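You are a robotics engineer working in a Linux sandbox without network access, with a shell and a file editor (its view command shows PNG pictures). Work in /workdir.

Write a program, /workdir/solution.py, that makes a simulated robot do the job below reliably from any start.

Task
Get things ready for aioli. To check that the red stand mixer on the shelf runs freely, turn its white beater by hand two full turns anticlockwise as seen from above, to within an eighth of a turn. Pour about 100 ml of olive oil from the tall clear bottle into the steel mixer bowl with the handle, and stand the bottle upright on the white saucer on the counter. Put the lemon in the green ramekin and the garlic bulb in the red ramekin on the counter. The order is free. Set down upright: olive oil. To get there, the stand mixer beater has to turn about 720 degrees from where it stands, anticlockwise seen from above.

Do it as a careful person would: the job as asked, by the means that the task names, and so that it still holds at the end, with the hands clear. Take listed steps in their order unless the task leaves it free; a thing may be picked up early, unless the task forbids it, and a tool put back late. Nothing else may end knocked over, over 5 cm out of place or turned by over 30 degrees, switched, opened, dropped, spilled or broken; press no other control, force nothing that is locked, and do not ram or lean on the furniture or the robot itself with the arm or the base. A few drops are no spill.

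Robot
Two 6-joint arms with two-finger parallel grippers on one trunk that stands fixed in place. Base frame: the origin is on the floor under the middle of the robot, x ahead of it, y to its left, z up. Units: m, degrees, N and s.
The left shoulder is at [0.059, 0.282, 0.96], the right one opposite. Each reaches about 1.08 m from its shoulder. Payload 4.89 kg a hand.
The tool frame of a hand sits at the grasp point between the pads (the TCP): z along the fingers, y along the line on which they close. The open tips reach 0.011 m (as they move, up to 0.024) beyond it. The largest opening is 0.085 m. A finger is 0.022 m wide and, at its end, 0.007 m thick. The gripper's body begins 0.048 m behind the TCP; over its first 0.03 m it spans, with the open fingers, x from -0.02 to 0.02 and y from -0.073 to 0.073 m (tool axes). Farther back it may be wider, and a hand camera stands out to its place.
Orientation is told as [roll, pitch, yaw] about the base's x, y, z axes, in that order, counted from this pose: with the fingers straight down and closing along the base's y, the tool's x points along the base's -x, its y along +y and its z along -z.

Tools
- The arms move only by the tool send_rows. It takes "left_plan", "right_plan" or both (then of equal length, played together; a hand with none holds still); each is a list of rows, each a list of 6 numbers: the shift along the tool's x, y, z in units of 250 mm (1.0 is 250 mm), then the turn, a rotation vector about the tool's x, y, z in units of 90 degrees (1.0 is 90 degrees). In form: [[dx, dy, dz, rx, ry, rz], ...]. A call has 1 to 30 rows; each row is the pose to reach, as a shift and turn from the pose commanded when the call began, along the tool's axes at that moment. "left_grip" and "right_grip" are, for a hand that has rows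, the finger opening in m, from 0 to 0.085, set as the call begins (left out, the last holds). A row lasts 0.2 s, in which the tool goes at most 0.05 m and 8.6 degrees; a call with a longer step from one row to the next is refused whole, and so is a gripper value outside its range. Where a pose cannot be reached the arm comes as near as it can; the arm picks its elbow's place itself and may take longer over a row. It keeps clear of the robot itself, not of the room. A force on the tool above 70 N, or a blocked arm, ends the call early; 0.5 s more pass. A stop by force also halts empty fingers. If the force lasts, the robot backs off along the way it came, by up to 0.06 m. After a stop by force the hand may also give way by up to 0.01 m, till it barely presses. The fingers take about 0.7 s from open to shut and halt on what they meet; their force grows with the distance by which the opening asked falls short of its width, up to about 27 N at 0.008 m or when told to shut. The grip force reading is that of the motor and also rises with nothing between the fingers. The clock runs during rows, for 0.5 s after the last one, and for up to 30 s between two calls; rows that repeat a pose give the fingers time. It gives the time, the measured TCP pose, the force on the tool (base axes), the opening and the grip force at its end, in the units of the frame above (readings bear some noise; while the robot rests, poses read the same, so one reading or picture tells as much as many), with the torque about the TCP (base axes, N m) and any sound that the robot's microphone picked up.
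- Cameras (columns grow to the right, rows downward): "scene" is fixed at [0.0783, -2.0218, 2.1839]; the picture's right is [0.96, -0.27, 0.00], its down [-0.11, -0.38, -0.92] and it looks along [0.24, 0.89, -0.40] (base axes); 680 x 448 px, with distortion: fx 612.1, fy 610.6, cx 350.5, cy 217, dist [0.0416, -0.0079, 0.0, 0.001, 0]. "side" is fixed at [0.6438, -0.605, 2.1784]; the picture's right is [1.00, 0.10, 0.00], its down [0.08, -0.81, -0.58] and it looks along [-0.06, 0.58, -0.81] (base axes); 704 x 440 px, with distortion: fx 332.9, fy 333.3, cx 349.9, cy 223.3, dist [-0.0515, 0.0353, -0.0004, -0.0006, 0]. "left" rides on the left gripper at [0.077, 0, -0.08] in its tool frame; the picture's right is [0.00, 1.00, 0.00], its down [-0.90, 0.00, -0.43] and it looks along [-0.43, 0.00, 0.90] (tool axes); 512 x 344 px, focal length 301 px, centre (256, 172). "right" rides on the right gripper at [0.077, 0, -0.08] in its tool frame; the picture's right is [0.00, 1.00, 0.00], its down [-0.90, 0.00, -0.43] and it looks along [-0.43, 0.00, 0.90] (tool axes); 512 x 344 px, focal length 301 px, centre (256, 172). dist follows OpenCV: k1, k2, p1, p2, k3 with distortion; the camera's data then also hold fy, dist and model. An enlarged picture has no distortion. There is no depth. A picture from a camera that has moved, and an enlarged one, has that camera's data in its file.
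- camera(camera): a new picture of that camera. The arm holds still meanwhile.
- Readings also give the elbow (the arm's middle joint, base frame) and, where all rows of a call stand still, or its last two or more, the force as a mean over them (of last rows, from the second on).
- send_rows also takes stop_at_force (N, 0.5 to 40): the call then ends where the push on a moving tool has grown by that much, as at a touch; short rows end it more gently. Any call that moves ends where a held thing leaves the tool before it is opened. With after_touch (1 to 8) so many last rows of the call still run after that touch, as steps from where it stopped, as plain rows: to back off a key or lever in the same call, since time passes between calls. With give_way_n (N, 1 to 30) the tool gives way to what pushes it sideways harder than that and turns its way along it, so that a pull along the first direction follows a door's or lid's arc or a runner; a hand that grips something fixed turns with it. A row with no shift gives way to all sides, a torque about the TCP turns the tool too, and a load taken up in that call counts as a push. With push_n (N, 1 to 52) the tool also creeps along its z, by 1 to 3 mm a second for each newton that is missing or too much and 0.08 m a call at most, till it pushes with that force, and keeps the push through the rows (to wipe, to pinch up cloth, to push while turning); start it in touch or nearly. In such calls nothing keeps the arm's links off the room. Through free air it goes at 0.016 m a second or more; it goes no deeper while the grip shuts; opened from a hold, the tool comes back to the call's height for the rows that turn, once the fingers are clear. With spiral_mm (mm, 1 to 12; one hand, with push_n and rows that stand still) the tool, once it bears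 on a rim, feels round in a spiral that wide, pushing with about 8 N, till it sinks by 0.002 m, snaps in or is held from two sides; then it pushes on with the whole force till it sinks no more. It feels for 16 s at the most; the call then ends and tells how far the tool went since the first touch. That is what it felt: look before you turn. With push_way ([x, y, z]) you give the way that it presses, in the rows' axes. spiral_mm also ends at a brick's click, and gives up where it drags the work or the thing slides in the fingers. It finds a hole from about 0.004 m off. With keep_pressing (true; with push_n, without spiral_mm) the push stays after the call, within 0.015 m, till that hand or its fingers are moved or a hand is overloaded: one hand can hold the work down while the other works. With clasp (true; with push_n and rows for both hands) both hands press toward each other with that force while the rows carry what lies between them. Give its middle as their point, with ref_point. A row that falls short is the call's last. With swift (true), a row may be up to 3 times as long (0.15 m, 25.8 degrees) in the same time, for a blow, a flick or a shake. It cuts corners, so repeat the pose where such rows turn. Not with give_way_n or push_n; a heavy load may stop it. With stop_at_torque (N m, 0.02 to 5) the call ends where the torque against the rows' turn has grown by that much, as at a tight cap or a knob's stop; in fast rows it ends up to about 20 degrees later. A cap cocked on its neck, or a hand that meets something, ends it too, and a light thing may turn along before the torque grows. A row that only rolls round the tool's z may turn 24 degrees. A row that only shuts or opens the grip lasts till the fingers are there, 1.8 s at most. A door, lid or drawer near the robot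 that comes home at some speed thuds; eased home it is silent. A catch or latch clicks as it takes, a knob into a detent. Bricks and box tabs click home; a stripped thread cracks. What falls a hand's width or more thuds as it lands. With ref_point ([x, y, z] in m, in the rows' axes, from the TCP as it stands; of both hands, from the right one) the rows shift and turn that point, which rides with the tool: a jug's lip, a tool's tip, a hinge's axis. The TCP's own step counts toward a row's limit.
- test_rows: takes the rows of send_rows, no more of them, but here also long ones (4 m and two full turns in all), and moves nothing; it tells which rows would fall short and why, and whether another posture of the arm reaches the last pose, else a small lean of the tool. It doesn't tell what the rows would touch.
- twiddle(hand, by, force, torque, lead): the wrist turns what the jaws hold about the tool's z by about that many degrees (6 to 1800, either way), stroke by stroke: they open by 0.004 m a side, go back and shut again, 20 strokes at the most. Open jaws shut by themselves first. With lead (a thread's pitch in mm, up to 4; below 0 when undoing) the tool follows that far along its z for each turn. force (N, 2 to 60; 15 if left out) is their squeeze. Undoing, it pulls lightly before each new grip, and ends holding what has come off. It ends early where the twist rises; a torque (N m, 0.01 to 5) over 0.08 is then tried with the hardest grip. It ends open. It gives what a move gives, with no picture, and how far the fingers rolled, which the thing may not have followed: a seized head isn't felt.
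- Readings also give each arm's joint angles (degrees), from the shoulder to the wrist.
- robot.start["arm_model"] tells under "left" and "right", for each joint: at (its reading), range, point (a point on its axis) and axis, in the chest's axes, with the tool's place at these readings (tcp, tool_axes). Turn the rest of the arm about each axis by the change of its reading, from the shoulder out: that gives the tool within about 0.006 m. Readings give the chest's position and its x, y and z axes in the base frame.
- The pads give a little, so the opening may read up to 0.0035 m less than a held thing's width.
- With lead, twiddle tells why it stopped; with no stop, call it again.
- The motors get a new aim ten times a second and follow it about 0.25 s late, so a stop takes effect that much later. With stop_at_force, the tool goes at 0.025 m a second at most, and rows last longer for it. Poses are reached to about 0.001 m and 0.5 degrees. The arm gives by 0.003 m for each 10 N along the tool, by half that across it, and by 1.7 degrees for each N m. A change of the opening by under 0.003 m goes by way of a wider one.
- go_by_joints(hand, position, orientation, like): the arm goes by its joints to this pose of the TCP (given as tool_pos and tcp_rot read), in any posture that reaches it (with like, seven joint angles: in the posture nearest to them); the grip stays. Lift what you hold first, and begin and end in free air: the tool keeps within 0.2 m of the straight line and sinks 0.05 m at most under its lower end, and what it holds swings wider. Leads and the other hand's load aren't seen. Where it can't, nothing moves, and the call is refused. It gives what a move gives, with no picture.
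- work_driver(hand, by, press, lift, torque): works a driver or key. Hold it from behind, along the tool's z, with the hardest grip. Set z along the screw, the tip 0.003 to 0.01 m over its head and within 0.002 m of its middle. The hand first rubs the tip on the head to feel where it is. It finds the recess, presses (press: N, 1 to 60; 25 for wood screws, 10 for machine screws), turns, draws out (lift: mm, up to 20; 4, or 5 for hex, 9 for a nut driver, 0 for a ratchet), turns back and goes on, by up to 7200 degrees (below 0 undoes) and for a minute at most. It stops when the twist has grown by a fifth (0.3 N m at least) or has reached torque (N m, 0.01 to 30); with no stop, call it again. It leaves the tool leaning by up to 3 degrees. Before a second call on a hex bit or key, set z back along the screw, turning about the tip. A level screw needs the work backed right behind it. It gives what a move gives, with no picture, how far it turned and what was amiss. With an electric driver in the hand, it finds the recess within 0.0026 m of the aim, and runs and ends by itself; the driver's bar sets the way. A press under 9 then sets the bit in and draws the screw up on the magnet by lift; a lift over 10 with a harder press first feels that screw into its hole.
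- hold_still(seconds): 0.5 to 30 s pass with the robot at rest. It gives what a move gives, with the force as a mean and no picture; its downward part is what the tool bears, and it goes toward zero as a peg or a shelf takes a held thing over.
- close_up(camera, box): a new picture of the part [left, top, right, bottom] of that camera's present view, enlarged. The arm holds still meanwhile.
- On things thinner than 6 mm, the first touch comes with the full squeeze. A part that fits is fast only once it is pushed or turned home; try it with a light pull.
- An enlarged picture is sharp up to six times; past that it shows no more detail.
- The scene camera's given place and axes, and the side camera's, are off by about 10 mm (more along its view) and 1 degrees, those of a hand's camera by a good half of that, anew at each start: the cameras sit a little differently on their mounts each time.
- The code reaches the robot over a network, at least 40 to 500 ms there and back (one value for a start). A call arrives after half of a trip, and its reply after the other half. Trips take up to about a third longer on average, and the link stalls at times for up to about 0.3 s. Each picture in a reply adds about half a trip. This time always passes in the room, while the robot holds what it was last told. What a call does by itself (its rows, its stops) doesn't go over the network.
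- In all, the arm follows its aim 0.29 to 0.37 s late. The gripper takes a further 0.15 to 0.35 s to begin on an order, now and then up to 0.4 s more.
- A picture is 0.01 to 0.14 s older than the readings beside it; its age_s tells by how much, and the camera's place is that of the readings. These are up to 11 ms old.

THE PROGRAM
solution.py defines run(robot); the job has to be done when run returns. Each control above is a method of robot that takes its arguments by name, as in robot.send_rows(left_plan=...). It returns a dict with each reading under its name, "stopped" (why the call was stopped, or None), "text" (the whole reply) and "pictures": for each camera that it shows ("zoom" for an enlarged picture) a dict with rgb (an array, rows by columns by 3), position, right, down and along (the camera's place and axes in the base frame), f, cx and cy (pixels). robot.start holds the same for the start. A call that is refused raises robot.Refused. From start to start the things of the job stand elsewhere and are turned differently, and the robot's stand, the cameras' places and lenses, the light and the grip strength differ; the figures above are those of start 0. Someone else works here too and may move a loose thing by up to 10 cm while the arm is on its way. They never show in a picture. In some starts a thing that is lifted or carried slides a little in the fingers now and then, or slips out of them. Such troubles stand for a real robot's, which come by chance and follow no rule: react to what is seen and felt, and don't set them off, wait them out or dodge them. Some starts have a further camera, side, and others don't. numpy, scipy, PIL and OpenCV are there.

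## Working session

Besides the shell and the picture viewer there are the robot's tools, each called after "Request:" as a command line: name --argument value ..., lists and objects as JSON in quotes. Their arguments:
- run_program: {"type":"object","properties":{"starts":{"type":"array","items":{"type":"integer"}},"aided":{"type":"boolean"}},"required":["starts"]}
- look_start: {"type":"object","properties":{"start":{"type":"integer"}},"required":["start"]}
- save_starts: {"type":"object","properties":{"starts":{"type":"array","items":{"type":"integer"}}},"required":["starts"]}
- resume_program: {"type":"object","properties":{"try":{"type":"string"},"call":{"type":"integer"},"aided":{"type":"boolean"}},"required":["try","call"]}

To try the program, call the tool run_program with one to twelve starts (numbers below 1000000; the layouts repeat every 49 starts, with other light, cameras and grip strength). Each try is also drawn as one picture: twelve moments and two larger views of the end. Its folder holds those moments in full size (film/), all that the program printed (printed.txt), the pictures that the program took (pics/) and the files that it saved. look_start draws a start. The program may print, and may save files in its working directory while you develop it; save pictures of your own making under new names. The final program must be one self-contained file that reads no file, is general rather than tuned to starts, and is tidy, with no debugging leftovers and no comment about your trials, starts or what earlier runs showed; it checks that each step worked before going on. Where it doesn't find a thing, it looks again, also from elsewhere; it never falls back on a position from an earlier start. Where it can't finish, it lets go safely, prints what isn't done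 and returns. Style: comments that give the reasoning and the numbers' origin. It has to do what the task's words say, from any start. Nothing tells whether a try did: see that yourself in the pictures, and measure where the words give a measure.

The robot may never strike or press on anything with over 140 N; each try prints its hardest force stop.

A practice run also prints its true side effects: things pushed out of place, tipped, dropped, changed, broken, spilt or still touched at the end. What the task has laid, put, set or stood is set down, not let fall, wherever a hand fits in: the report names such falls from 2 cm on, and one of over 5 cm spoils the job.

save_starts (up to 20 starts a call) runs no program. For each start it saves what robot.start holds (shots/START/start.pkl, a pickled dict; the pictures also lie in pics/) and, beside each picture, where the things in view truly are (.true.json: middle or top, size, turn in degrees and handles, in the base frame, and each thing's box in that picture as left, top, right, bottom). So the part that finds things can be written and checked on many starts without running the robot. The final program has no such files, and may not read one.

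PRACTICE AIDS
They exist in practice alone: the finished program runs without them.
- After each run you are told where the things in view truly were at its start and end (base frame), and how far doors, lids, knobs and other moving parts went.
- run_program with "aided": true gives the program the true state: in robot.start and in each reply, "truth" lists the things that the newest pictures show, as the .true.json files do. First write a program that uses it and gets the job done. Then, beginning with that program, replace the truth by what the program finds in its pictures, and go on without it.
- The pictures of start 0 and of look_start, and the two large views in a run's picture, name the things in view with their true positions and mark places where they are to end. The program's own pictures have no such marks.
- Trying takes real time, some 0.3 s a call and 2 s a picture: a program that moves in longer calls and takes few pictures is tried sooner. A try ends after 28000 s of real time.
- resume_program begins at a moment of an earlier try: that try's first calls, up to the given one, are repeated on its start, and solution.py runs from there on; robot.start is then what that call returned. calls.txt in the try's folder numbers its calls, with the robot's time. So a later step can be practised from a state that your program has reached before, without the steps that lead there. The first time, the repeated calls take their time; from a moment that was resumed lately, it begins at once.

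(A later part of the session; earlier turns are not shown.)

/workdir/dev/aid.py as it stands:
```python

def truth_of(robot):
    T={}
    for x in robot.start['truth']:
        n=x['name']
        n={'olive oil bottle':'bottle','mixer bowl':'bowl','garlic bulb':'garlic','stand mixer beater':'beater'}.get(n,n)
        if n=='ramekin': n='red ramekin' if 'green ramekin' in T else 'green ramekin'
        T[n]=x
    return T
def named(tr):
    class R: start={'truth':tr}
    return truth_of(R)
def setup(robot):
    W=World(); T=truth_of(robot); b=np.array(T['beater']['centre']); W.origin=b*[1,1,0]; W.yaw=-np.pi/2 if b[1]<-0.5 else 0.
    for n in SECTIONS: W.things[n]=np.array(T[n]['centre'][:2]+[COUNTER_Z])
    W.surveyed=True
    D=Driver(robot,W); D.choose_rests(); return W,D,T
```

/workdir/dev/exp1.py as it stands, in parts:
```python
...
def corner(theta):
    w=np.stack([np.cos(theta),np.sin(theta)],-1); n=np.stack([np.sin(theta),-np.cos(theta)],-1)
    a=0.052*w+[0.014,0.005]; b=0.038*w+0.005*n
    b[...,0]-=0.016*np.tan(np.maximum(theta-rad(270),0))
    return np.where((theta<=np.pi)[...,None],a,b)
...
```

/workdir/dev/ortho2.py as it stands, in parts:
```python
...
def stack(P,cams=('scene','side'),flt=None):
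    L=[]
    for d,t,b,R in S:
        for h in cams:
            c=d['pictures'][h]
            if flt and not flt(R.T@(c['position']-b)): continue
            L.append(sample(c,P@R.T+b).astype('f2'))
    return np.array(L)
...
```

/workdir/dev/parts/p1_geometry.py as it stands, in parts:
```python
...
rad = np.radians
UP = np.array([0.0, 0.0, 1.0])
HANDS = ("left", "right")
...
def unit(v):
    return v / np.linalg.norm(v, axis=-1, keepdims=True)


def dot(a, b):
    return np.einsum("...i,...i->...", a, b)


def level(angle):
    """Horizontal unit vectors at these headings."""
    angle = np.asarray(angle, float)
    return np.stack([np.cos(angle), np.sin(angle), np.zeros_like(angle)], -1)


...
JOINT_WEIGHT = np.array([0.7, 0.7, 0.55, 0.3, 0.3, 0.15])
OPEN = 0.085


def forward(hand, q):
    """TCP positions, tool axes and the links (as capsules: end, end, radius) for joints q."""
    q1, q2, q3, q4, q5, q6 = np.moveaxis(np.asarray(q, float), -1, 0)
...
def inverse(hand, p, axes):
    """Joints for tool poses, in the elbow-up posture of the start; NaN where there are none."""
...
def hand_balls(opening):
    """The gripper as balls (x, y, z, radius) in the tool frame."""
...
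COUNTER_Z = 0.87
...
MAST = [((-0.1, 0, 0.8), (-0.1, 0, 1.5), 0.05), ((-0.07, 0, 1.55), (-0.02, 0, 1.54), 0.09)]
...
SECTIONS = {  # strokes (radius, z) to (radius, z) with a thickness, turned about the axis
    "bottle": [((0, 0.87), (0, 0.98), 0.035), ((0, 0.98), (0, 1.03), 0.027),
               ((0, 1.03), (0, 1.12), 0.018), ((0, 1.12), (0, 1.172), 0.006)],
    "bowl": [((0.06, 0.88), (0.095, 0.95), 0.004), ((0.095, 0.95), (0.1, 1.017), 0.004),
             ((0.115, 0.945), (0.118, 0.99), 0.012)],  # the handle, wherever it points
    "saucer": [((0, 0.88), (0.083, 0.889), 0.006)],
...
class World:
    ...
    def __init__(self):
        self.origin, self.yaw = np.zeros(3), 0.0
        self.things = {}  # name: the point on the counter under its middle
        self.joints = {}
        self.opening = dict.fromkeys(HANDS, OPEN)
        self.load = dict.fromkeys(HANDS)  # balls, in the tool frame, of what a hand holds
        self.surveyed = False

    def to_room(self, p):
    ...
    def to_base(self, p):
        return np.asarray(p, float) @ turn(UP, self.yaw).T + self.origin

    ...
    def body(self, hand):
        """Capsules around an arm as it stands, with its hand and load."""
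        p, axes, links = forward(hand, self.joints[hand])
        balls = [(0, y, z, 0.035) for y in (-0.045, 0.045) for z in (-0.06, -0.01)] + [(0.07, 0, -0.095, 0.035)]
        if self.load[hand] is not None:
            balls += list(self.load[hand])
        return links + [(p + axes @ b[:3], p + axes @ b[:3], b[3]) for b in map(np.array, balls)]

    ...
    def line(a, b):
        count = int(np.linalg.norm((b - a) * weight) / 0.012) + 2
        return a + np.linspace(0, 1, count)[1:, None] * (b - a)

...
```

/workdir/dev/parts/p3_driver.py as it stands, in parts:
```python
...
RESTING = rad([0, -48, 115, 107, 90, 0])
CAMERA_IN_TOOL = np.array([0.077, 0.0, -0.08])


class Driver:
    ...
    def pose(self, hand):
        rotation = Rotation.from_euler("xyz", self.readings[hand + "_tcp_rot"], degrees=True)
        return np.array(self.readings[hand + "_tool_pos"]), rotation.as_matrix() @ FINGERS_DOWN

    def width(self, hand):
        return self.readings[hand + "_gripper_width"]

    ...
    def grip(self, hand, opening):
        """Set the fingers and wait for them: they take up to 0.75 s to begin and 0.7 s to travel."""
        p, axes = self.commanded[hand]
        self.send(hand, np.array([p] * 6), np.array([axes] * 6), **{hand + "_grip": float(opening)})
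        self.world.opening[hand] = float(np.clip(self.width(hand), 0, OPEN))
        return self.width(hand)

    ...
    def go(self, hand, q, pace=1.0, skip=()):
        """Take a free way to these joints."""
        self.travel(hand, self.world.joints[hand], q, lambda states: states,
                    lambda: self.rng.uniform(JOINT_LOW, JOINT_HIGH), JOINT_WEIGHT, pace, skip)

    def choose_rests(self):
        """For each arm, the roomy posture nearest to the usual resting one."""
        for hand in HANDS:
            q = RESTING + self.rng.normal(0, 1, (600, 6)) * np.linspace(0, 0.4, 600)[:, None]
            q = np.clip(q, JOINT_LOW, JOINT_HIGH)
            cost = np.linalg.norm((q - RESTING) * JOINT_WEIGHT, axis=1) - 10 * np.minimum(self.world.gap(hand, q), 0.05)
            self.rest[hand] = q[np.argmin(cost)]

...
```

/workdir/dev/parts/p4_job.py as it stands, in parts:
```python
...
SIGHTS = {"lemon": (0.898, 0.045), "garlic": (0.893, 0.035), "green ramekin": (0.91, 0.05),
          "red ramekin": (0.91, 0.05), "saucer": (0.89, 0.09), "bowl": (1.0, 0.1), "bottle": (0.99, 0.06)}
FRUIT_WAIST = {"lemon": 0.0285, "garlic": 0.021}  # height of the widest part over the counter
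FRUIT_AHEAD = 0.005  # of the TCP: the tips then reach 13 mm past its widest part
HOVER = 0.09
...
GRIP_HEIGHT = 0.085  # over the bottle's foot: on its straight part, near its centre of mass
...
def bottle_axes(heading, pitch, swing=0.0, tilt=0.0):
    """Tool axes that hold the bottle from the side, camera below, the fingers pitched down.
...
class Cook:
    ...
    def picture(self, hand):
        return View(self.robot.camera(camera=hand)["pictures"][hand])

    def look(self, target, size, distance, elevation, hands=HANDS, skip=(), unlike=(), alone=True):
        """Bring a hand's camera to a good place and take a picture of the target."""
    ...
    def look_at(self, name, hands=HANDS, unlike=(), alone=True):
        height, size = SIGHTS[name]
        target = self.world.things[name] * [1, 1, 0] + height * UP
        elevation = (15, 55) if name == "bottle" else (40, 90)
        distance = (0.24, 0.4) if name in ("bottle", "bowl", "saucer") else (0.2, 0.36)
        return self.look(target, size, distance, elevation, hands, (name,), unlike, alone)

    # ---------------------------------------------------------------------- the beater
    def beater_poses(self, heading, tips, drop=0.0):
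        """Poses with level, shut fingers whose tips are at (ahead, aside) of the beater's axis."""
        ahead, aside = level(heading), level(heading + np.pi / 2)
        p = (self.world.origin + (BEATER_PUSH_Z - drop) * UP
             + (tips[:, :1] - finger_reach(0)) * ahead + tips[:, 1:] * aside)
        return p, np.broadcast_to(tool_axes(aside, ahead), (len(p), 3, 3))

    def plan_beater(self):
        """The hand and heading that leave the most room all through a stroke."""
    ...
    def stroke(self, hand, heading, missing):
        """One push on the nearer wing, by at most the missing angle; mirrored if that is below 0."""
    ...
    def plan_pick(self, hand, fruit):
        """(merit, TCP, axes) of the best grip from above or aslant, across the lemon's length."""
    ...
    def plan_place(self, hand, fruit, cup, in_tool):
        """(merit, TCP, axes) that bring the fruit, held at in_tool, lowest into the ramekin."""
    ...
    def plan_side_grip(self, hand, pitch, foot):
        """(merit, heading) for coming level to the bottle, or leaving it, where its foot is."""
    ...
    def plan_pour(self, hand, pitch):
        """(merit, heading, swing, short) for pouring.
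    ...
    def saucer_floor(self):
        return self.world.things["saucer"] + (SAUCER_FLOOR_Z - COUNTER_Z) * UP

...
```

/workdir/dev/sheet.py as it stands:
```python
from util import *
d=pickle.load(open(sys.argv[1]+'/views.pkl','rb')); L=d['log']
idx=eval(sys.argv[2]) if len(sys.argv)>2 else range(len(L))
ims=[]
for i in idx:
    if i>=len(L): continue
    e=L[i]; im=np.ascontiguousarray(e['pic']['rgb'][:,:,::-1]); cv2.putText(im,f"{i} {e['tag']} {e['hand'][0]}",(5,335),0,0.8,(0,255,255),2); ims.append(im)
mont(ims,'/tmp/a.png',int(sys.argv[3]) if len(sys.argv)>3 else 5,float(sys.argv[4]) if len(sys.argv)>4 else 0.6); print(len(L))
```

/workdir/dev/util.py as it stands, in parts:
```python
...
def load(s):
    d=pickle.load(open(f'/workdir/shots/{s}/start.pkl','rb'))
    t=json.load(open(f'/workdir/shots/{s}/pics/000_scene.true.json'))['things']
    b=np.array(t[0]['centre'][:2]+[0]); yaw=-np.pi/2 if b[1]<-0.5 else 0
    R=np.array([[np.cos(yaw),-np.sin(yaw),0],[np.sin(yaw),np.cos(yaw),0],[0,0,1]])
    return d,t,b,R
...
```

View /tmp/a.png

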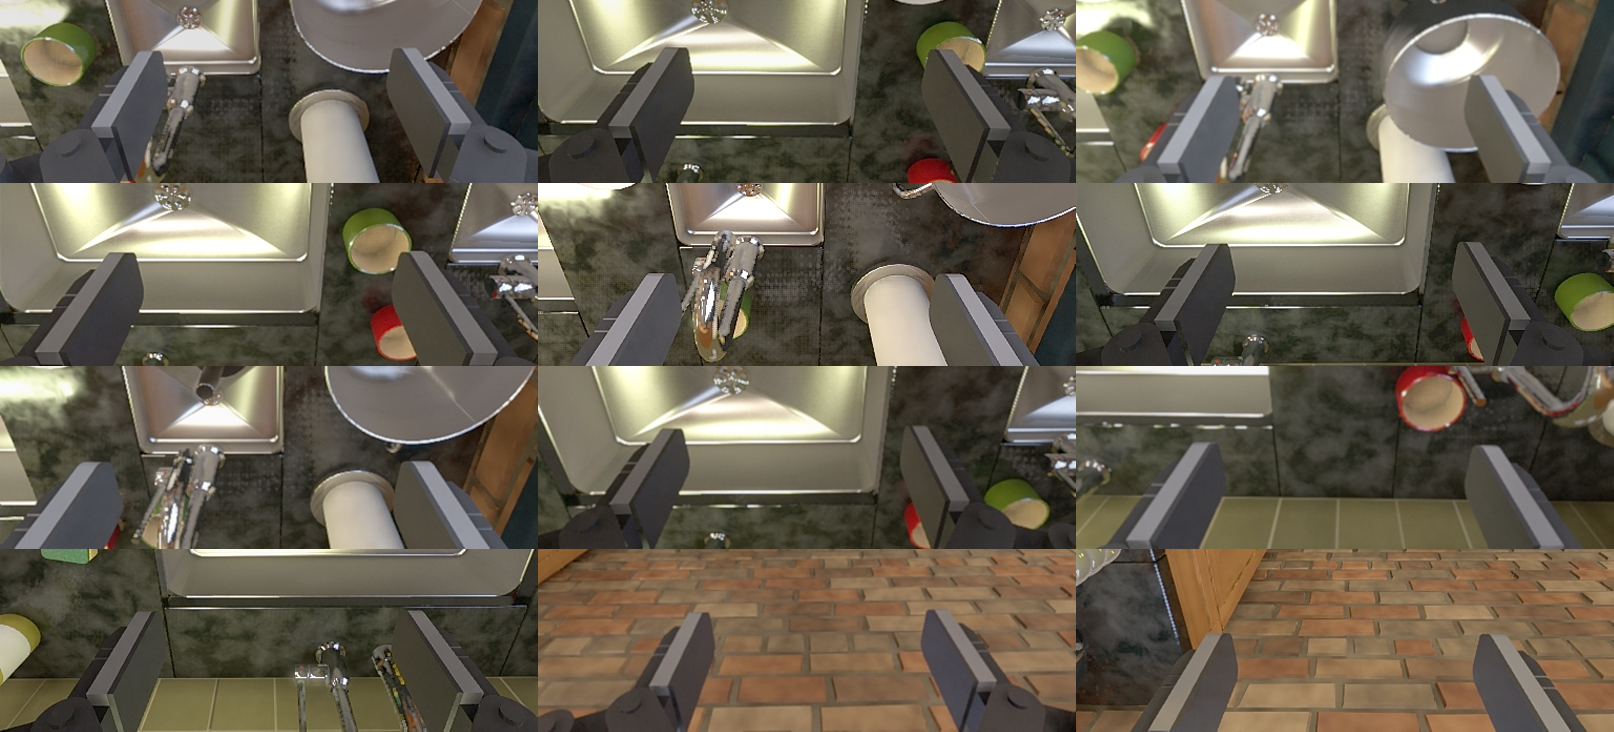

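```bash
cd /workdir/dev; cat > parts/p2_vision.py <<'E'

# --------------------------------------------------------------------------------- seeing
class View:
    """A picture with its camera: where points appear in it, and where the robot hides them."""

    def __init__(self, picture, world, hand=None):
        self.hand, self.rgb = hand, picture["rgb"]
        # Pixel numbers count from the middle of the first pixel here, not from its corner.
        self.focal = np.array([picture["f"], picture.get("fy", picture["f"])])
        self.middle = np.array([picture["cx"], picture["cy"]]) - 0.5
        if "dist" in picture:
            lens = np.array([[self.focal[0], 0, self.middle[0]], [0, self.focal[1], self.middle[1]], [0, 0, 1]])
            self.rgb = cv2.undistort(self.rgb, lens, np.array(picture["dist"]))
        self.given = np.array(picture["position"]), np.array([picture[k] for k in ("right", "down", "along")])
        self.balls = [(p, r) for h in HANDS for a, b, r in world.body(h)[:8 if h == hand else None]
                      for p in np.linspace(a, b, int(np.linalg.norm(b - a) / r) + 2)]
        self.balls += [(p, r) for a, b, r in MAST for p in np.linspace(a, b, 15)]
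        if hand:
            own = hand_balls(world.opening[hand])[4:]
            if world.load[hand] is not None:
                own = np.vstack([own, world.load[hand]])
            in_camera = (own[:, :3] - CAMERA_IN_TOOL) @ CAMERA_AXES.T
            self.balls += zip(self.given[0] + in_camera @ self.given[1], own[:, 3] + 0.003)
        self.mount(world.mounts.get(hand, np.zeros(6)))

    def mount(self, error):
        """Correct the camera's place by a shift and a rotation vector along its own axes."""
        position, axes = self.given
        self.eye = position + error[:3] @ axes
        self.axes = Rotation.from_rotvec(error[3:]).as_matrix().T @ axes
        rays = self.rays(4)
        centres = np.array([p for p, r in self.balls]) - self.eye
        radii = np.array([r for p, r in self.balls])
        along = rays @ centres.T
        self.free = ~((along > 0) & (dot(centres, centres) - along ** 2 < radii ** 2)).any(-1)

    def rays(self, step):
        """Unit rays through the middles of blocks of step by step pixels."""
        rows, columns = (np.arange(n // step) * step + (step - 1) / 2 for n in self.rgb.shape[:2])
        flat = (np.stack(np.meshgrid(columns, rows), -1) - self.middle) / self.focal
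        return unit(flat @ self.axes[:2] + self.axes[2])

    def project(self, points):
        """Pixels (column, row) of points, and whether the picture shows what is there."""
        local = (points - self.eye) @ self.axes.T
        pixels = local[..., :2] / np.maximum(local[..., 2:], 1e-3) * self.focal + self.middle
        block = np.clip(pixels / 4, 0, np.array(self.free.shape[::-1]) - 1).astype(int)
        inside = ((pixels > 2) & (pixels < np.array(self.rgb.shape[1::-1]) - 3)).all(-1)
        return pixels, inside & (local[..., 2] > 0.02) & self.free[block[..., 1], block[..., 0]]
E
python3 - <<'E'
import re
p='/workdir/dev/parts/p1_geometry.py'; s=open(p).read()
s=s.replace('''OPEN = 0.085

''','''OPEN = 0.085
CAMERA_IN_TOOL = np.array([0.077, 0.0, -0.08])
CAMERA_AXES = np.array([(0, 1, 0), (-0.9028, 0, -0.43), (-0.43, 0, 0.9028)])  # right, down, along

''',1)
s=s.replace('''        self.surveyed = False
''','''        self.mounts = {}  # how each hand's camera sits off its given place
        self.surveyed = False
''',1)
open(p,'w').write(s)
p='/workdir/dev/parts/p3_driver.py'; s=open(p).read()
s=s.replace('CAMERA_IN_TOOL = np.array([0.077, 0.0, -0.08])\n','')
open(p,'w').write(s)
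p='/workdir/dev/parts/p4_job.py'; s=open(p).read()
s=s.replace('''"bowl": (1.0, 0.1), "bottle": (0.99, 0.06)}''','''"bowl": (0.98, 0.11), "bottle": (1.0, 0.1)}''')
s=s.replace('''        return View(self.robot.camera(camera=hand)["pictures"][hand])''','''        return View(self.robot.camera(camera=hand)["pictures"][hand], self.world, hand)''')
s=s.replace('''        elevation = (15, 55) if name == "bottle" else (40, 90)
        distance = (0.24, 0.4) if name in ("bottle", "bowl", "saucer") else (0.2, 0.36)
        return self.look(target, size, distance, elevation, hands, (name,), unlike, alone)
''','''        # The fingers leave some 17 degrees free around the aim, which sets the least distance.
        nearest = max(0.22, 3.6 * size)
        elevation = (20, 60) if name == "bottle" else (45, 90)
        return self.look(target, size, (nearest, nearest + 0.14), elevation, hands, (name,), unlike, alone)

    def survey(self, views):
        """Add pictures until every part of the counter is in two of them."""
        u, v = np.meshgrid(np.arange(-0.4, 0.25, 0.04), np.arange(-1.0, 0.3, 0.04))
        cells = self.world.to_base(np.stack([u, v, 0 * u + 0.9], -1))
        tried = np.zeros(u.shape)
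        for _ in range(9):
            count = sum(view.project(cells)[1] * (np.linalg.norm(cells - view.eye, axis=-1) < 0.8) for view in views)
            lacking = ndimage.gaussian_filter(np.choose(np.minimum(count, 2), [1.0, 0.3, 0.0]), 2.5, mode="constant")
            best = np.unravel_index(np.argmax(lacking * (1 - tried)), u.shape)
            if lacking[best] < 0.17:
                break
            tried[np.hypot(u - u[best], v - v[best]) < 0.1] = 1
            view = self.look(cells[best], 0.1, (0.42, 0.6), (50, 90))
            if view:
                views.append(view)
''')
open(p,'w').write(s)
E
cat > collect.py <<'E'
import pickle,time,traceback
class Aided(Cook):
    log=[]; tag=''
    def picture(s,hand):
        r=s.robot.camera(camera=hand); v=View(r['pictures'][hand],s.world,hand); v.truth=named(r['truth'])
        s.log.append(dict(tag=s.tag,hand=hand,pic=r['pictures'][hand],truth=v.truth,pose=s.arms.pose(hand),width=s.arms.width(hand),opening=dict(s.world.opening),joints=dict(s.world.joints),load=dict(s.world.load),clock=s.arms.readings['clock']))
        s.see(v.truth); return v
    def see(s,T):
        for n in SECTIONS:
            if n in T:
                c=np.array(T[n]['centre'])
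                if n in s.last and (np.linalg.norm(c-s.last[n])>0.004): print('   moved',n,s.last[n],'->',c,T[n].get('tilt'),'t',s.arms.readings['clock'],s.tag)
                s.last[n]=c
                if s.world.surveyed: s.world.things[n]=np.array([c[0],c[1],COUNTER_Z])
                if n=='lemon': s.lemon_heading=rad(T[n]['yaw'])
def run(robot):
    np.set_printoptions(precision=3,suppress=True); t0=time.time(); print('wall',t0)
    c=Aided(robot); c.log=[]; W=c.world; A=c.arms; T=truth_of(robot); c.last={}; c.see(T)
    b=np.array(T['beater']['centre']); W.origin=b*[1,1,0]; W.yaw=-np.pi/2 if b[1]<-0.5 else 0.
    def mark(t): print(t,'real',round(time.time()-t0),'sim',A.readings['clock'],len(c.log))
    def step(f):
        try: f()
        except Exception: traceback.print_exc(file=__import__('sys').stdout,limit=-1)
        mark(f.__name__)
    def survey():
        A.choose_rests(); c.tag='survey'; c.survey([View(robot.start['pictures'][h],W,h) for h in HANDS])
        for n in SECTIONS: W.things[n]=np.array([*c.last[n][:2],COUNTER_Z])
        for n in('bottle','bowl'):
            c.tag=n; v=c.look_at(n); c.look_at(n,unlike=[v.eye])
        W.surveyed=True
    def beater():
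        hand,heading=c.plan_beater()
        c.tag='beater far'; v=c.look(W.origin+1.51*UP,0.06,(0.26,0.36),(-10,15),(hand,),skip=('beater',)); c.look(W.origin+1.51*UP,0.06,(0.26,0.36),(-10,15),(hand,),skip=('beater',),unlike=[v.eye])
        A.grip(hand,0.0); (watch,),(axes,)=c.beater_poses(heading,np.array([[-0.16,0]]),0.04); A.go(hand,inverse(hand,watch,axes))
        c.tag='beater'; c.picture(hand); c.turned=rad(90); c.stroke(hand,heading,rad(30+(b[0]*1e5)%100)); A.line(hand,watch,axes); c.picture(hand); A.grip(hand,OPEN)
    def fruits():
        for f,cup in(('lemon','green ramekin'),('garlic','red ramekin')):
            hand=max(HANDS,key=lambda h:min(c.plan_pick(h,f)[0],c.plan_place(h,f,cup,np.array([0,0,FRUIT_AHEAD]))[0]))
            c.tag=cup; c.look_at(cup,(hand,)); c.tag=f; c.look_at(f,(hand,))
            sc,p,ax=c.plan_pick(hand,f); A.go(hand,inverse(hand,p-HOVER*ax[:,2],ax)); c.tag=f+' near'; c.picture(hand)
    def oil():
        def worst(o): return min(c.plan_side_grip(*o,W.things['bottle'])[0],c.plan_pour(*o)[0],c.plan_side_grip(*o,c.saucer_floor())[0])-0.02*o[1]
        hand,pitch=max(((h,p) for h in HANDS for p in rad([22,29])),key=worst)
        for n in('saucer','bowl','bottle'): c.tag=n; c.look_at(n,(hand,))
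        foot=W.things['bottle']; sc,heading=c.plan_side_grip(hand,pitch,foot); ax=bottle_axes(heading,pitch)
        A.go(hand,inverse(hand,foot+GRIP_HEIGHT*UP-HOVER*level(heading),ax)); c.tag='bottle near'; c.picture(hand)
    for f in(survey,beater,fruits,oil): step(f)
    pickle.dump(dict(start=robot.start,log=c.log,origin=W.origin,yaw=W.yaw),open('views.pkl','wb')); print('wall',time.time())
E
cd ..; cat dev/parts/p1_geometry.py dev/parts/p2_vision.py dev/parts/p3_driver.py dev/parts/p4_job.py dev/aid.py dev/collect.py > solution.py; python3 -c "exec(open('solution.py').read())"
```

```text
(no output)
```

Request:
run_program --starts '[1,35,9]' --aided true

```text
start 1: the program ran to its end; ended at 148 s after 59 calls; force stops 0; side effects: none; picture: runs/010_start1/film.png
truly, at the start (base frame, m): stand mixer beater middle [0.85, 0.27, 1.526], turned to 0.0 degrees (shut 0.0, open 180.0); olive oil bottle middle [0.492, 0.323, 1.022], turned 129.0 degrees; mixer bowl middle [0.689, 0.439, 0.945], turned 81.0 degrees; saucer middle [0.54, -0.096, 0.882], turned 82.0 degrees; lemon middle [0.47, -0.428, 0.898], turned 119.0 degrees; ramekin middle [0.73, -0.121, 0.896], turned -45.0 degrees; garlic bulb middle [0.53, 0.081, 0.896], turned -23.0 degrees; ramekin middle [0.93, -0.049, 0.896], turned 69.0 degrees; drinking water tap spout middle [0.76, 0.135, 1.039], turned to 0.0 degrees (shut 0.0, open 60.0); mixer plug middle [0.831, 0.476, 1.416], turned 90.0 degrees
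truly, at the end (base frame, m): stand mixer beater middle [0.85, 0.27, 1.526], turned to 26.6 degrees (shut 0.0, open 180.0); olive oil bottle middle [0.492, 0.323, 1.022], turned 129.0 degrees; mixer bowl middle [0.689, 0.439, 0.945], turned 81.0 degrees; saucer middle [0.54, -0.096, 0.882], turned 82.0 degrees; lemon middle [0.47, -0.428, 0.898], turned 119.0 degrees; ramekin middle [0.73, -0.121, 0.896], turned -45.0 degrees; garlic bulb middle [0.53, 0.081, 0.896], turned -23.0 degrees; ramekin middle [0.93, -0.049, 0.896], turned 69.0 degrees; corner cupboard drawer middle [0.692, 0.271, 0.717], slid to 0.0 (shut 0.0, open 0.47); drinking water tap spout middle [0.76, 0.135, 1.039], turned to 0.0 degrees (shut 0.0, open 60.0); drinking water tap lever middle [0.804, 0.075, 0.939], turned to 0.0 degrees (shut 0.0, open 40.0)
truly, parts that move: stand mixer beater turns from 0 (shut) to 180 (open) degrees: 0 at the start, 0 to 26.6 on the way, 26.6 at the end; drinking water tap spout turns from 0 (shut) to 60 (open) degrees: 0 at the start, 0 to 0 on the way, 0 at the end; mixer tap spout turns from 0 (shut) to 60 (open) degrees: 0 at the start, 0 to 0 on the way, 0 at the end; drinking water tap lever turns from 0 (shut) to 40 (open) degrees: 0 at the start, 0 to 0 on the way, 0 at the end; stand mixer head turns from 0 (shut) to 50 (open) degrees: -0 at the start, -0 to -0 on the way, -0 at the end; stand mixer speed dial turns from 0 (shut) to 120 (open) degrees: 0 at the start, 0 to 0 on the way, 0 at the end; corner cupboard drawer slides from 0 (shut) to 470 (open) mm: 0 at the start, 0 to 0 on the way, 0 at the end
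wall 1797984033.411671
survey real 129 sim 60.6 9
beater real 194 sim 91.5 13
fruits real 263 sim 124.9 19
oil real 311 sim 147.7 23
wall 1797984344.2806532

start 35: the program ran to its end; ended at 142 s after 60 calls; force stops 0; side effects: none; picture: runs/010_start35/film.png
truly, at the start (base frame, m): stand mixer beater middle [0.67, -1.0, 1.526], turned to 0.0 degrees (shut 0.0, open 180.0); olive oil bottle middle [0.62, -0.66, 1.022], turned -180.0 degrees; mixer bowl middle [0.798, -0.783, 0.945], turned 107.0 degrees; saucer middle [0.316, -0.651, 0.882], turned -88.0 degrees; lemon middle [0.037, -0.623, 0.898], turned 150.0 degrees; ramekin middle [0.496, -1.056, 0.896], turned -144.0 degrees; garlic bulb middle [0.533, -0.669, 0.896], turned -72.0 degrees; ramekin middle [0.209, -1.193, 0.896], turned -59.0 degrees
truly, at the end (base frame, m): stand mixer beater middle [0.67, -1.0, 1.526], turned to 31.0 degrees (shut 0.0, open 180.0); olive oil bottle middle [0.62, -0.66, 1.022], turned -180.0 degrees; mixer bowl middle [0.798, -0.783, 0.945], turned 107.0 degrees; saucer middle [0.316, -0.651, 0.882], turned -88.0 degrees; lemon middle [0.037, -0.623, 0.898], turned 150.0 degrees; ramekin middle [0.496, -1.056, 0.896], turned -144.0 degrees; garlic bulb middle [0.533, -0.669, 0.896], turned -72.0 degrees; ramekin middle [0.209, -1.193, 0.896], turned -59.0 degrees; drinking water tap spout middle [0.535, -0.91, 1.039], turned to 0.0 degrees (shut 0.0, open 60.0); corner cupboard drawer middle [0.671, -0.842, 0.717], slid to 0.0 (shut 0.0, open 0.47); drinking water tap lever middle [0.475, -0.954, 0.939], turned to 0.0 degrees (shut 0.0, open 40.0)
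truly, parts that move: stand mixer beater turns from 0 (shut) to 180 (open) degrees: 0 at the start, 0 to 31 on the way, 31 at the end; drinking water tap spout turns from 0 (shut) to 60 (open) degrees: 0 at the start, 0 to 0 on the way, 0 at the end; drinking water tap lever turns from 0 (shut) to 40 (open) degrees: 0 at the start, 0 to 0 on the way, 0 at the end; mixer tap spout turns from 0 (shut) to 60 (open) degrees: 0 at the start, 0 to 0 on the way, 0 at the end; stand mixer head turns from 0 (shut) to 50 (open) degrees: -0 at the start, -0 to -0 on the way, -0 at the end; stand mixer speed dial turns from 0 (shut) to 120 (open) degrees: 0 at the start, 0 to 0 on the way, 0 at the end; corner cupboard drawer slides from 0 (shut) to 470 (open) mm: 0 at the start, 0 to 0 on the way, 0 at the end; tap lever turns from 0 (shut) to 40 (open) degrees: 0 at the start, 0 to 0 on the way, 0 at the end
wall 1797984016.6167192
survey real 137 sim 62.3 12
beater real 198 sim 91.7 16
fruits real 269 sim 125.1 22
oil real 305 sim 141.1 26
wall 1797984321.5204647

start 9: the program ran to its end; ended at 170 s after 62 calls; force stops 0; side effects: none; picture: runs/010_start9/film.png
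truly, at the start (base frame, m): stand mixer beater middle [0.65, 0.62, 1.526], turned to 0.0 degrees (shut 0.0, open 180.0); olive oil bottle middle [0.346, 0.585, 1.022], turned 177.0 degrees; mixer bowl middle [0.434, 0.781, 0.945], turned -149.0 degrees; saucer middle [0.308, 0.278, 0.882], turned 81.0 degrees; lemon middle [0.336, -0.129, 0.898], turned 24.0 degrees; ramekin middle [0.523, 0.288, 0.896], turned -30.0 degrees; garlic bulb middle [0.37, 0.484, 0.896], turned -82.0 degrees; ramekin middle [0.67, 0.403, 0.896], turned -65.0 degrees; drinking water tap spout middle [0.56, 0.485, 1.039], turned to 0.0 degrees (shut 0.0, open 60.0); mixer tap spout middle [0.774, -0.17, 1.14], turned to 0.0 degrees (shut 0.0, open 60.0); salad plate middle [0.74, -0.175, 1.409], turned -90.0 degrees; salad plate middle [0.74, -0.176, 1.423], turned -90.0 degrees; salad plate middle [0.74, -0.174, 1.438], turned -90.0 degrees; soup plate middle [0.74, -0.44, 1.41], turned -90.0 degrees; salad plate middle [0.74, -0.175, 1.452], turned -90.0 degrees; drinking water tap lever middle [0.604, 0.425, 0.939], turned to 0.0 degrees (shut 0.0, open 40.0)
truly, at the end (base frame, m): stand mixer beater middle [0.65, 0.62, 1.526], turned to 30.7 degrees (shut 0.0, open 180.0); olive oil bottle middle [0.346, 0.585, 1.022], turned 177.0 degrees; mixer bowl middle [0.434, 0.781, 0.945], turned -149.0 degrees; saucer middle [0.308, 0.278, 0.882], turned 81.0 degrees; lemon middle [0.336, -0.129, 0.898], turned 24.0 degrees; ramekin middle [0.523, 0.288, 0.896], turned -30.0 degrees; garlic bulb middle [0.37, 0.484, 0.896], turned -82.0 degrees; ramekin middle [0.67, 0.403, 0.896], turned -65.0 degrees; corner cupboard drawer middle [0.492, 0.621, 0.717], slid to 0.0 (shut 0.0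, open 0.47); drinking water tap spout middle [0.56, 0.485, 1.039], turned to 0.0 degrees (shut 0.0, open 60.0); drinking water tap lever middle [0.604, 0.425, 0.939], turned to 0.0 degrees (shut 0.0, open 40.0); salad plate middle [0.74, -0.175, 1.409], turned -90.0 degrees; salad plate middle [0.74, -0.176, 1.423], turned -90.0 degrees; salad plate middle [0.74, -0.174, 1.438], turned -90.0 degrees
truly, parts that move: stand mixer beater turns from 0 (shut) to 180 (open) degrees: 0 at the start, 0 to 30.7 on the way, 30.7 at the end; drinking water tap spout turns from 0 (shut) to 60 (open) degrees: 0 at the start, 0 to 0 on the way, 0 at the end; mixer tap spout turns from 0 (shut) to 60 (open) degrees: 0 at the start, 0 to 0 on the way, 0 at the end; drinking water tap lever turns from 0 (shut) to 40 (open) degrees: 0 at the start, 0 to 0 on the way, 0 at the end; stand mixer head turns from 0 (shut) to 50 (open) degrees: -0 at the start, -0 to -0 on the way, -0 at the end; stand mixer speed dial turns from 0 (shut) to 120 (open) degrees: 0 at the start, 0 to 0 on the way, 0 at the end; corner cupboard drawer slides from 0 (shut) to 470 (open) mm: 0 at the start, 0 to 0 on the way, 0 at the end
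wall 1797984033.2926214
survey real 149 sim 67.5 10
beater real 228 sim 101.7 14
fruits real 328 sim 147.2 20
oil real 379 sim 169.6 24
wall 1797984412.6553175
```

```bash
cd /workdir; ls runs
```

```text
004_start9
005_start0
006_start0
007_start0
008_start0
009_start0
010_start1
010_start35
010_start9
```

```bash
cd /workdir/dev; python3 sheet.py ../runs/010_start1 "range(30)" 6 0.52; cp /tmp/a.png /tmp/b.png; python3 sheet.py ../runs/010_start35 "range(30)" 6 0.52
```

```text
23
26
```

View /tmp/b.png

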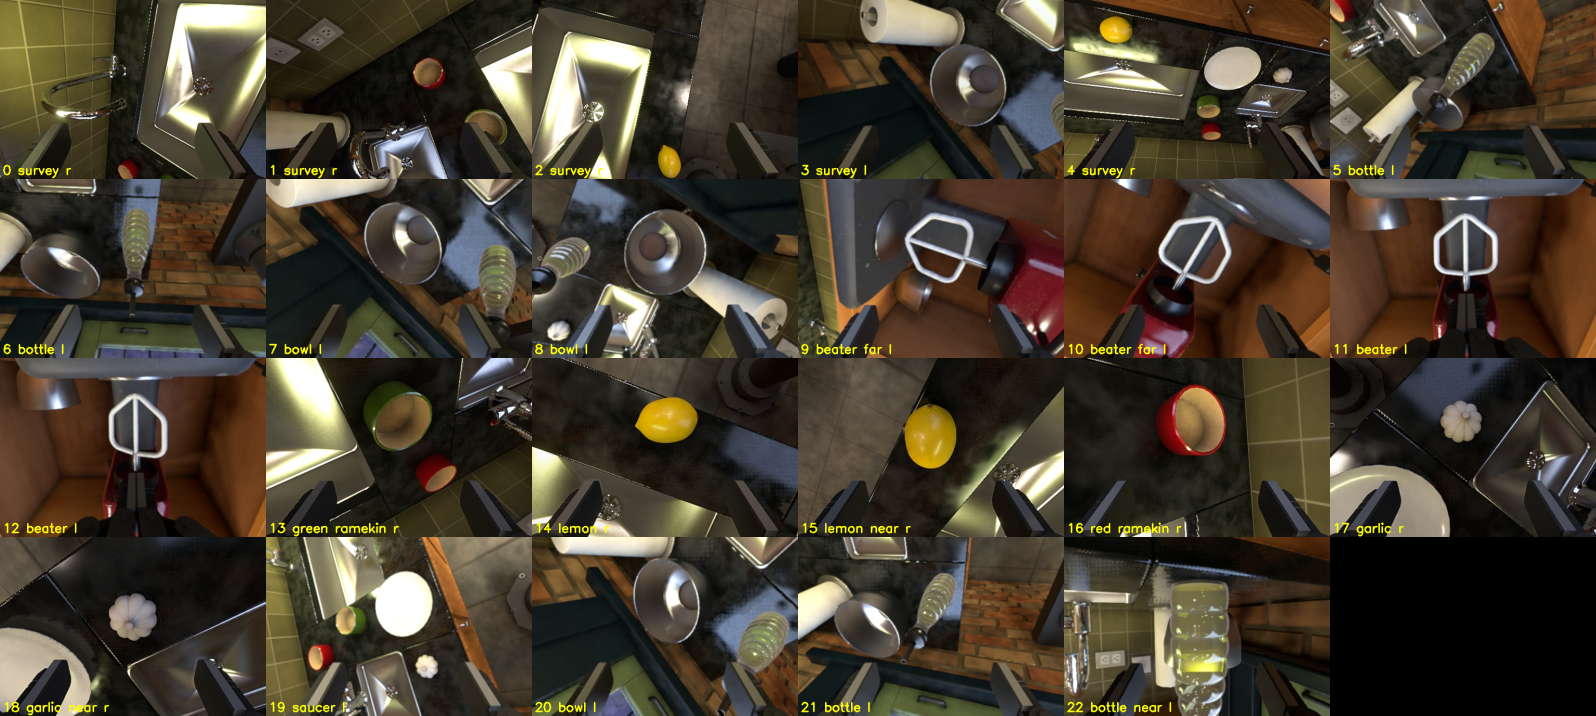

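View /tmp/a.png

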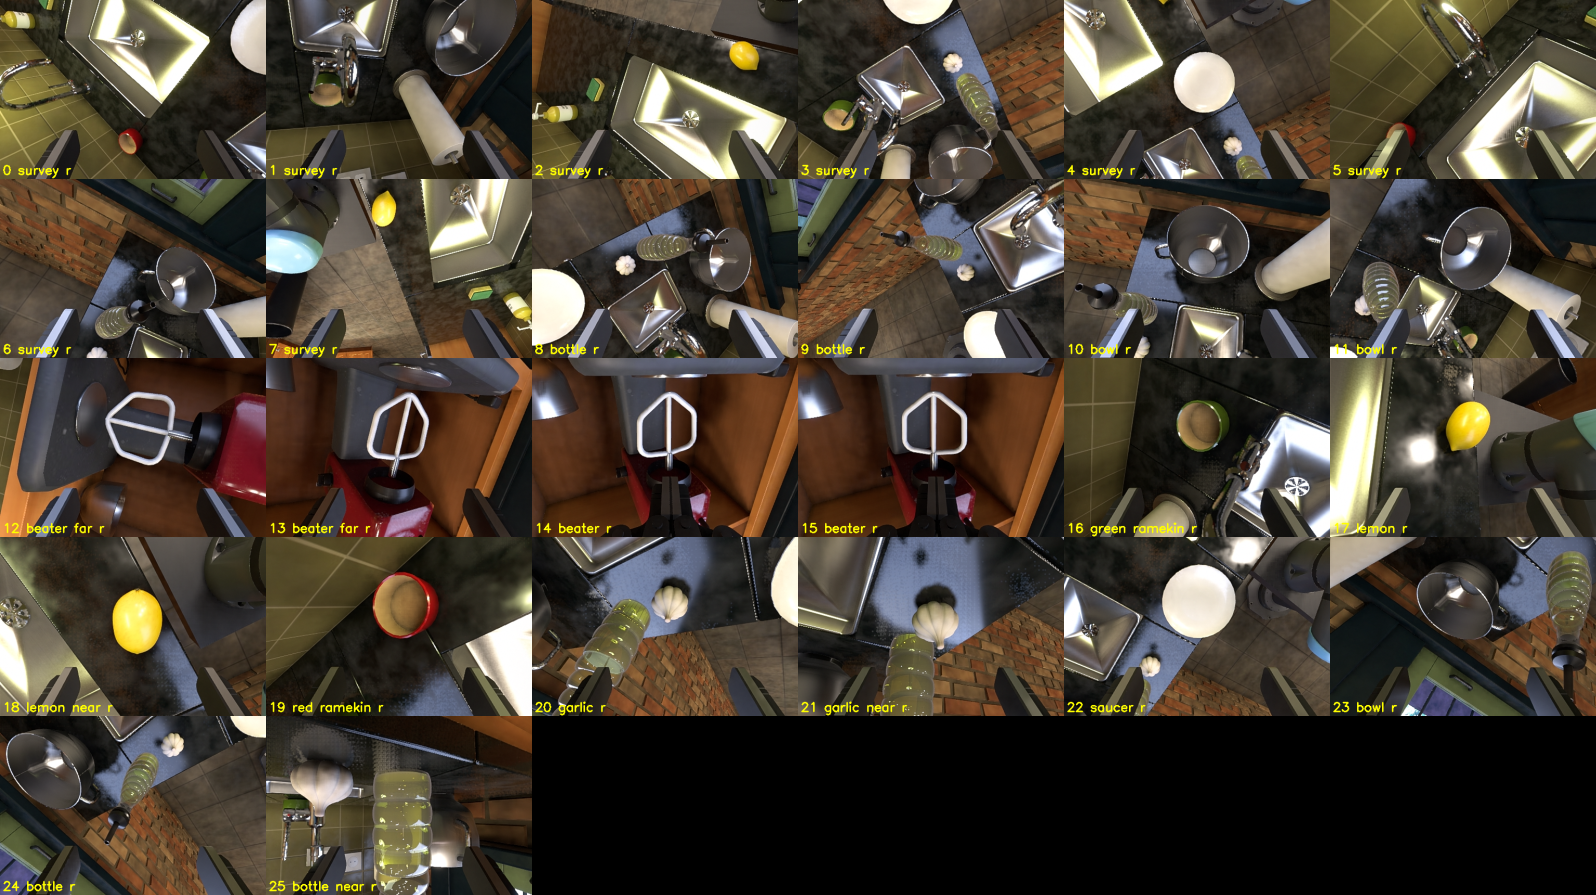

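```bash
cd /workdir/dev; python3 - <<'E'
import pickle
d=pickle.load(open('../runs/009_start0/views.pkl','rb')); L=d['log']
for k in ('bowl','bottle','lemon','green ramekin','garlic','saucer'): 
    for e in L[::-1]:
        if k in e['truth']: print(e['truth'][k]); break
E
grep -v "^  flow" ../runs/009_start0/printed.txt | tail -22; grep flow ../runs/009_start0/printed.txt; ls ../runs/009_start0; tail -3 ../runs/009_start0/calls.txt | cut -c1-300
```

```text
{'name': 'mixer bowl', 'centre': [0.591, 0.41, 0.945], 'size': [0.237, 0.2, 0.15], 'yaw': 31.0, 'tilt': 0, 'foot_top_z': [0.87, 1.02], 'handles': [[0.686, 0.468, 0.97]]}
{'name': 'olive oil bottle', 'centre': [0.558, -0.118, 1.036], 'size': [0.069, 0.069, 0.305], 'yaw': 32.0, 'tilt': 0, 'foot_top_z': [0.883, 1.188]}
{'name': 'lemon', 'centre': [0.729, -0.054, 0.932], 'size': [0.084, 0.058, 0.057], 'yaw': -14.0, 'tilt': 7, 'foot_top_z': [0.898, 0.966]}
{'name': 'ramekin', 'centre': [0.728, -0.054, 0.896], 'size': [0.092, 0.092, 0.052], 'yaw': 3.0, 'tilt': 0, 'foot_top_z': [0.87, 0.922]}
{'name': 'garlic bulb', 'centre': [1.052, -0.021, 0.909], 'size': [0.056, 0.056, 0.051], 'yaw': -14.0, 'tilt': 27, 'foot_top_z': [0.868, 0.949]}
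{'name': 'saucer', 'centre': [0.558, -0.117, 0.882], 'size': [0.176, 0.176, 0.025], 'yaw': -84.0, 'tilt': 0, 'foot_top_z': [0.87, 0.895]}
beater 403.1 406.0
beater 581.0 586.0
beater 719.2 720.0
the beater has turned 719 degrees 291.46747279167175
   moved lemon [ 0.485 -0.353  0.898] -> [ 0.729 -0.055  0.98 ] 1 t 161.3 other
PLACE lemon right tilt 0.0 plan z 0.91 got 0.931 True 0.0542 [0.1, 0.2, -2.0]
   moved lemon [ 0.729 -0.055  0.98 ] -> [ 0.729 -0.054  0.932] 7 t 179.9 check lemon
IN lemon [0.001 0.    0.036] 7 [0.898, 0.966]
the lemon is in the green ramekin 433.0184919834137
   moved garlic [0.469 0.067 0.896] -> [ 1.04  -0.028  0.991] 52 t 218.3 other
PLACE garlic right tilt 53.0 plan z 0.918 got 0.933 True 0.0575 [0.5, -0.3, 0.4]
   moved garlic [ 1.04  -0.028  0.991] -> [ 1.052 -0.021  0.909] 27 t 237.1 check garlic
IN garlic [0.008 0.003 0.013] 27 [0.868, 0.949]
the garlic is in the red ramekin 578.7544267177582
   moved bottle [0.467 0.194 1.022] -> [0.467 0.195 1.082] 0 t 320.2 other
POUR left [22.  0. 90.] 0.005 0.027 6.69
   moved bottle [0.467 0.195 1.082] -> [0.595 0.28  1.123] 55 t 331.1 other
POURED 87.37439930100483
   moved bottle [0.595 0.28  1.123] -> [ 0.558 -0.116  1.095] 0 t 428.6 other
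STAND True [-0.001 -0.001  0.002]
   moved bottle [ 0.558 -0.117  1.095] -> [ 0.558 -0.118  1.036] 0 t 446.4 other
87 ml of oil are in the bowl and the bottle stands on the saucer 1932.6964797973633
  flow 85.0 (344.0, 8.961476851385116) [0.0, 0.03, 0.03]
  flow 90.0 (349.7, -3.360553819269344) [-0.07, 0.02, 0.0]
  flow 95.0 (355.3, 11.201846064231445) [-0.11, 0.03, -0.01]
  flow 100.0 (361.0, 29.124799767001676) [-0.13, 0.04, 0.01]
  flow 100.0 (364.9, 35.845907405540466) [-0.09, 0.0, 0.02]
  flow 100.0 (368.8, 34.72572279911735) [-0.14, 0.02, 0.04]
  flow 100.0 (372.7, 62.73033795969581) [-0.09, 0.03, 0.03]
  flow 100.0 (376.6, 51.52849189546437) [-0.12, 0.02, 0.04]
  flow 100.0 (380.5, 45.9275688633487) [-0.12, 0.05, 0.01]
  flow 100.0 (384.4, 68.33126099181149) [-0.11, 0.04, -0.01]
  flow 100.0 (388.3, 80.65329166246605) [-0.14, 0.04, 0.01]
calls.txt
film
film.png
pics
printed.txt
solution.py
views.pkl
144 455.9 s send_rows
145 456.3 s camera
146 463.9 s send_rows
```

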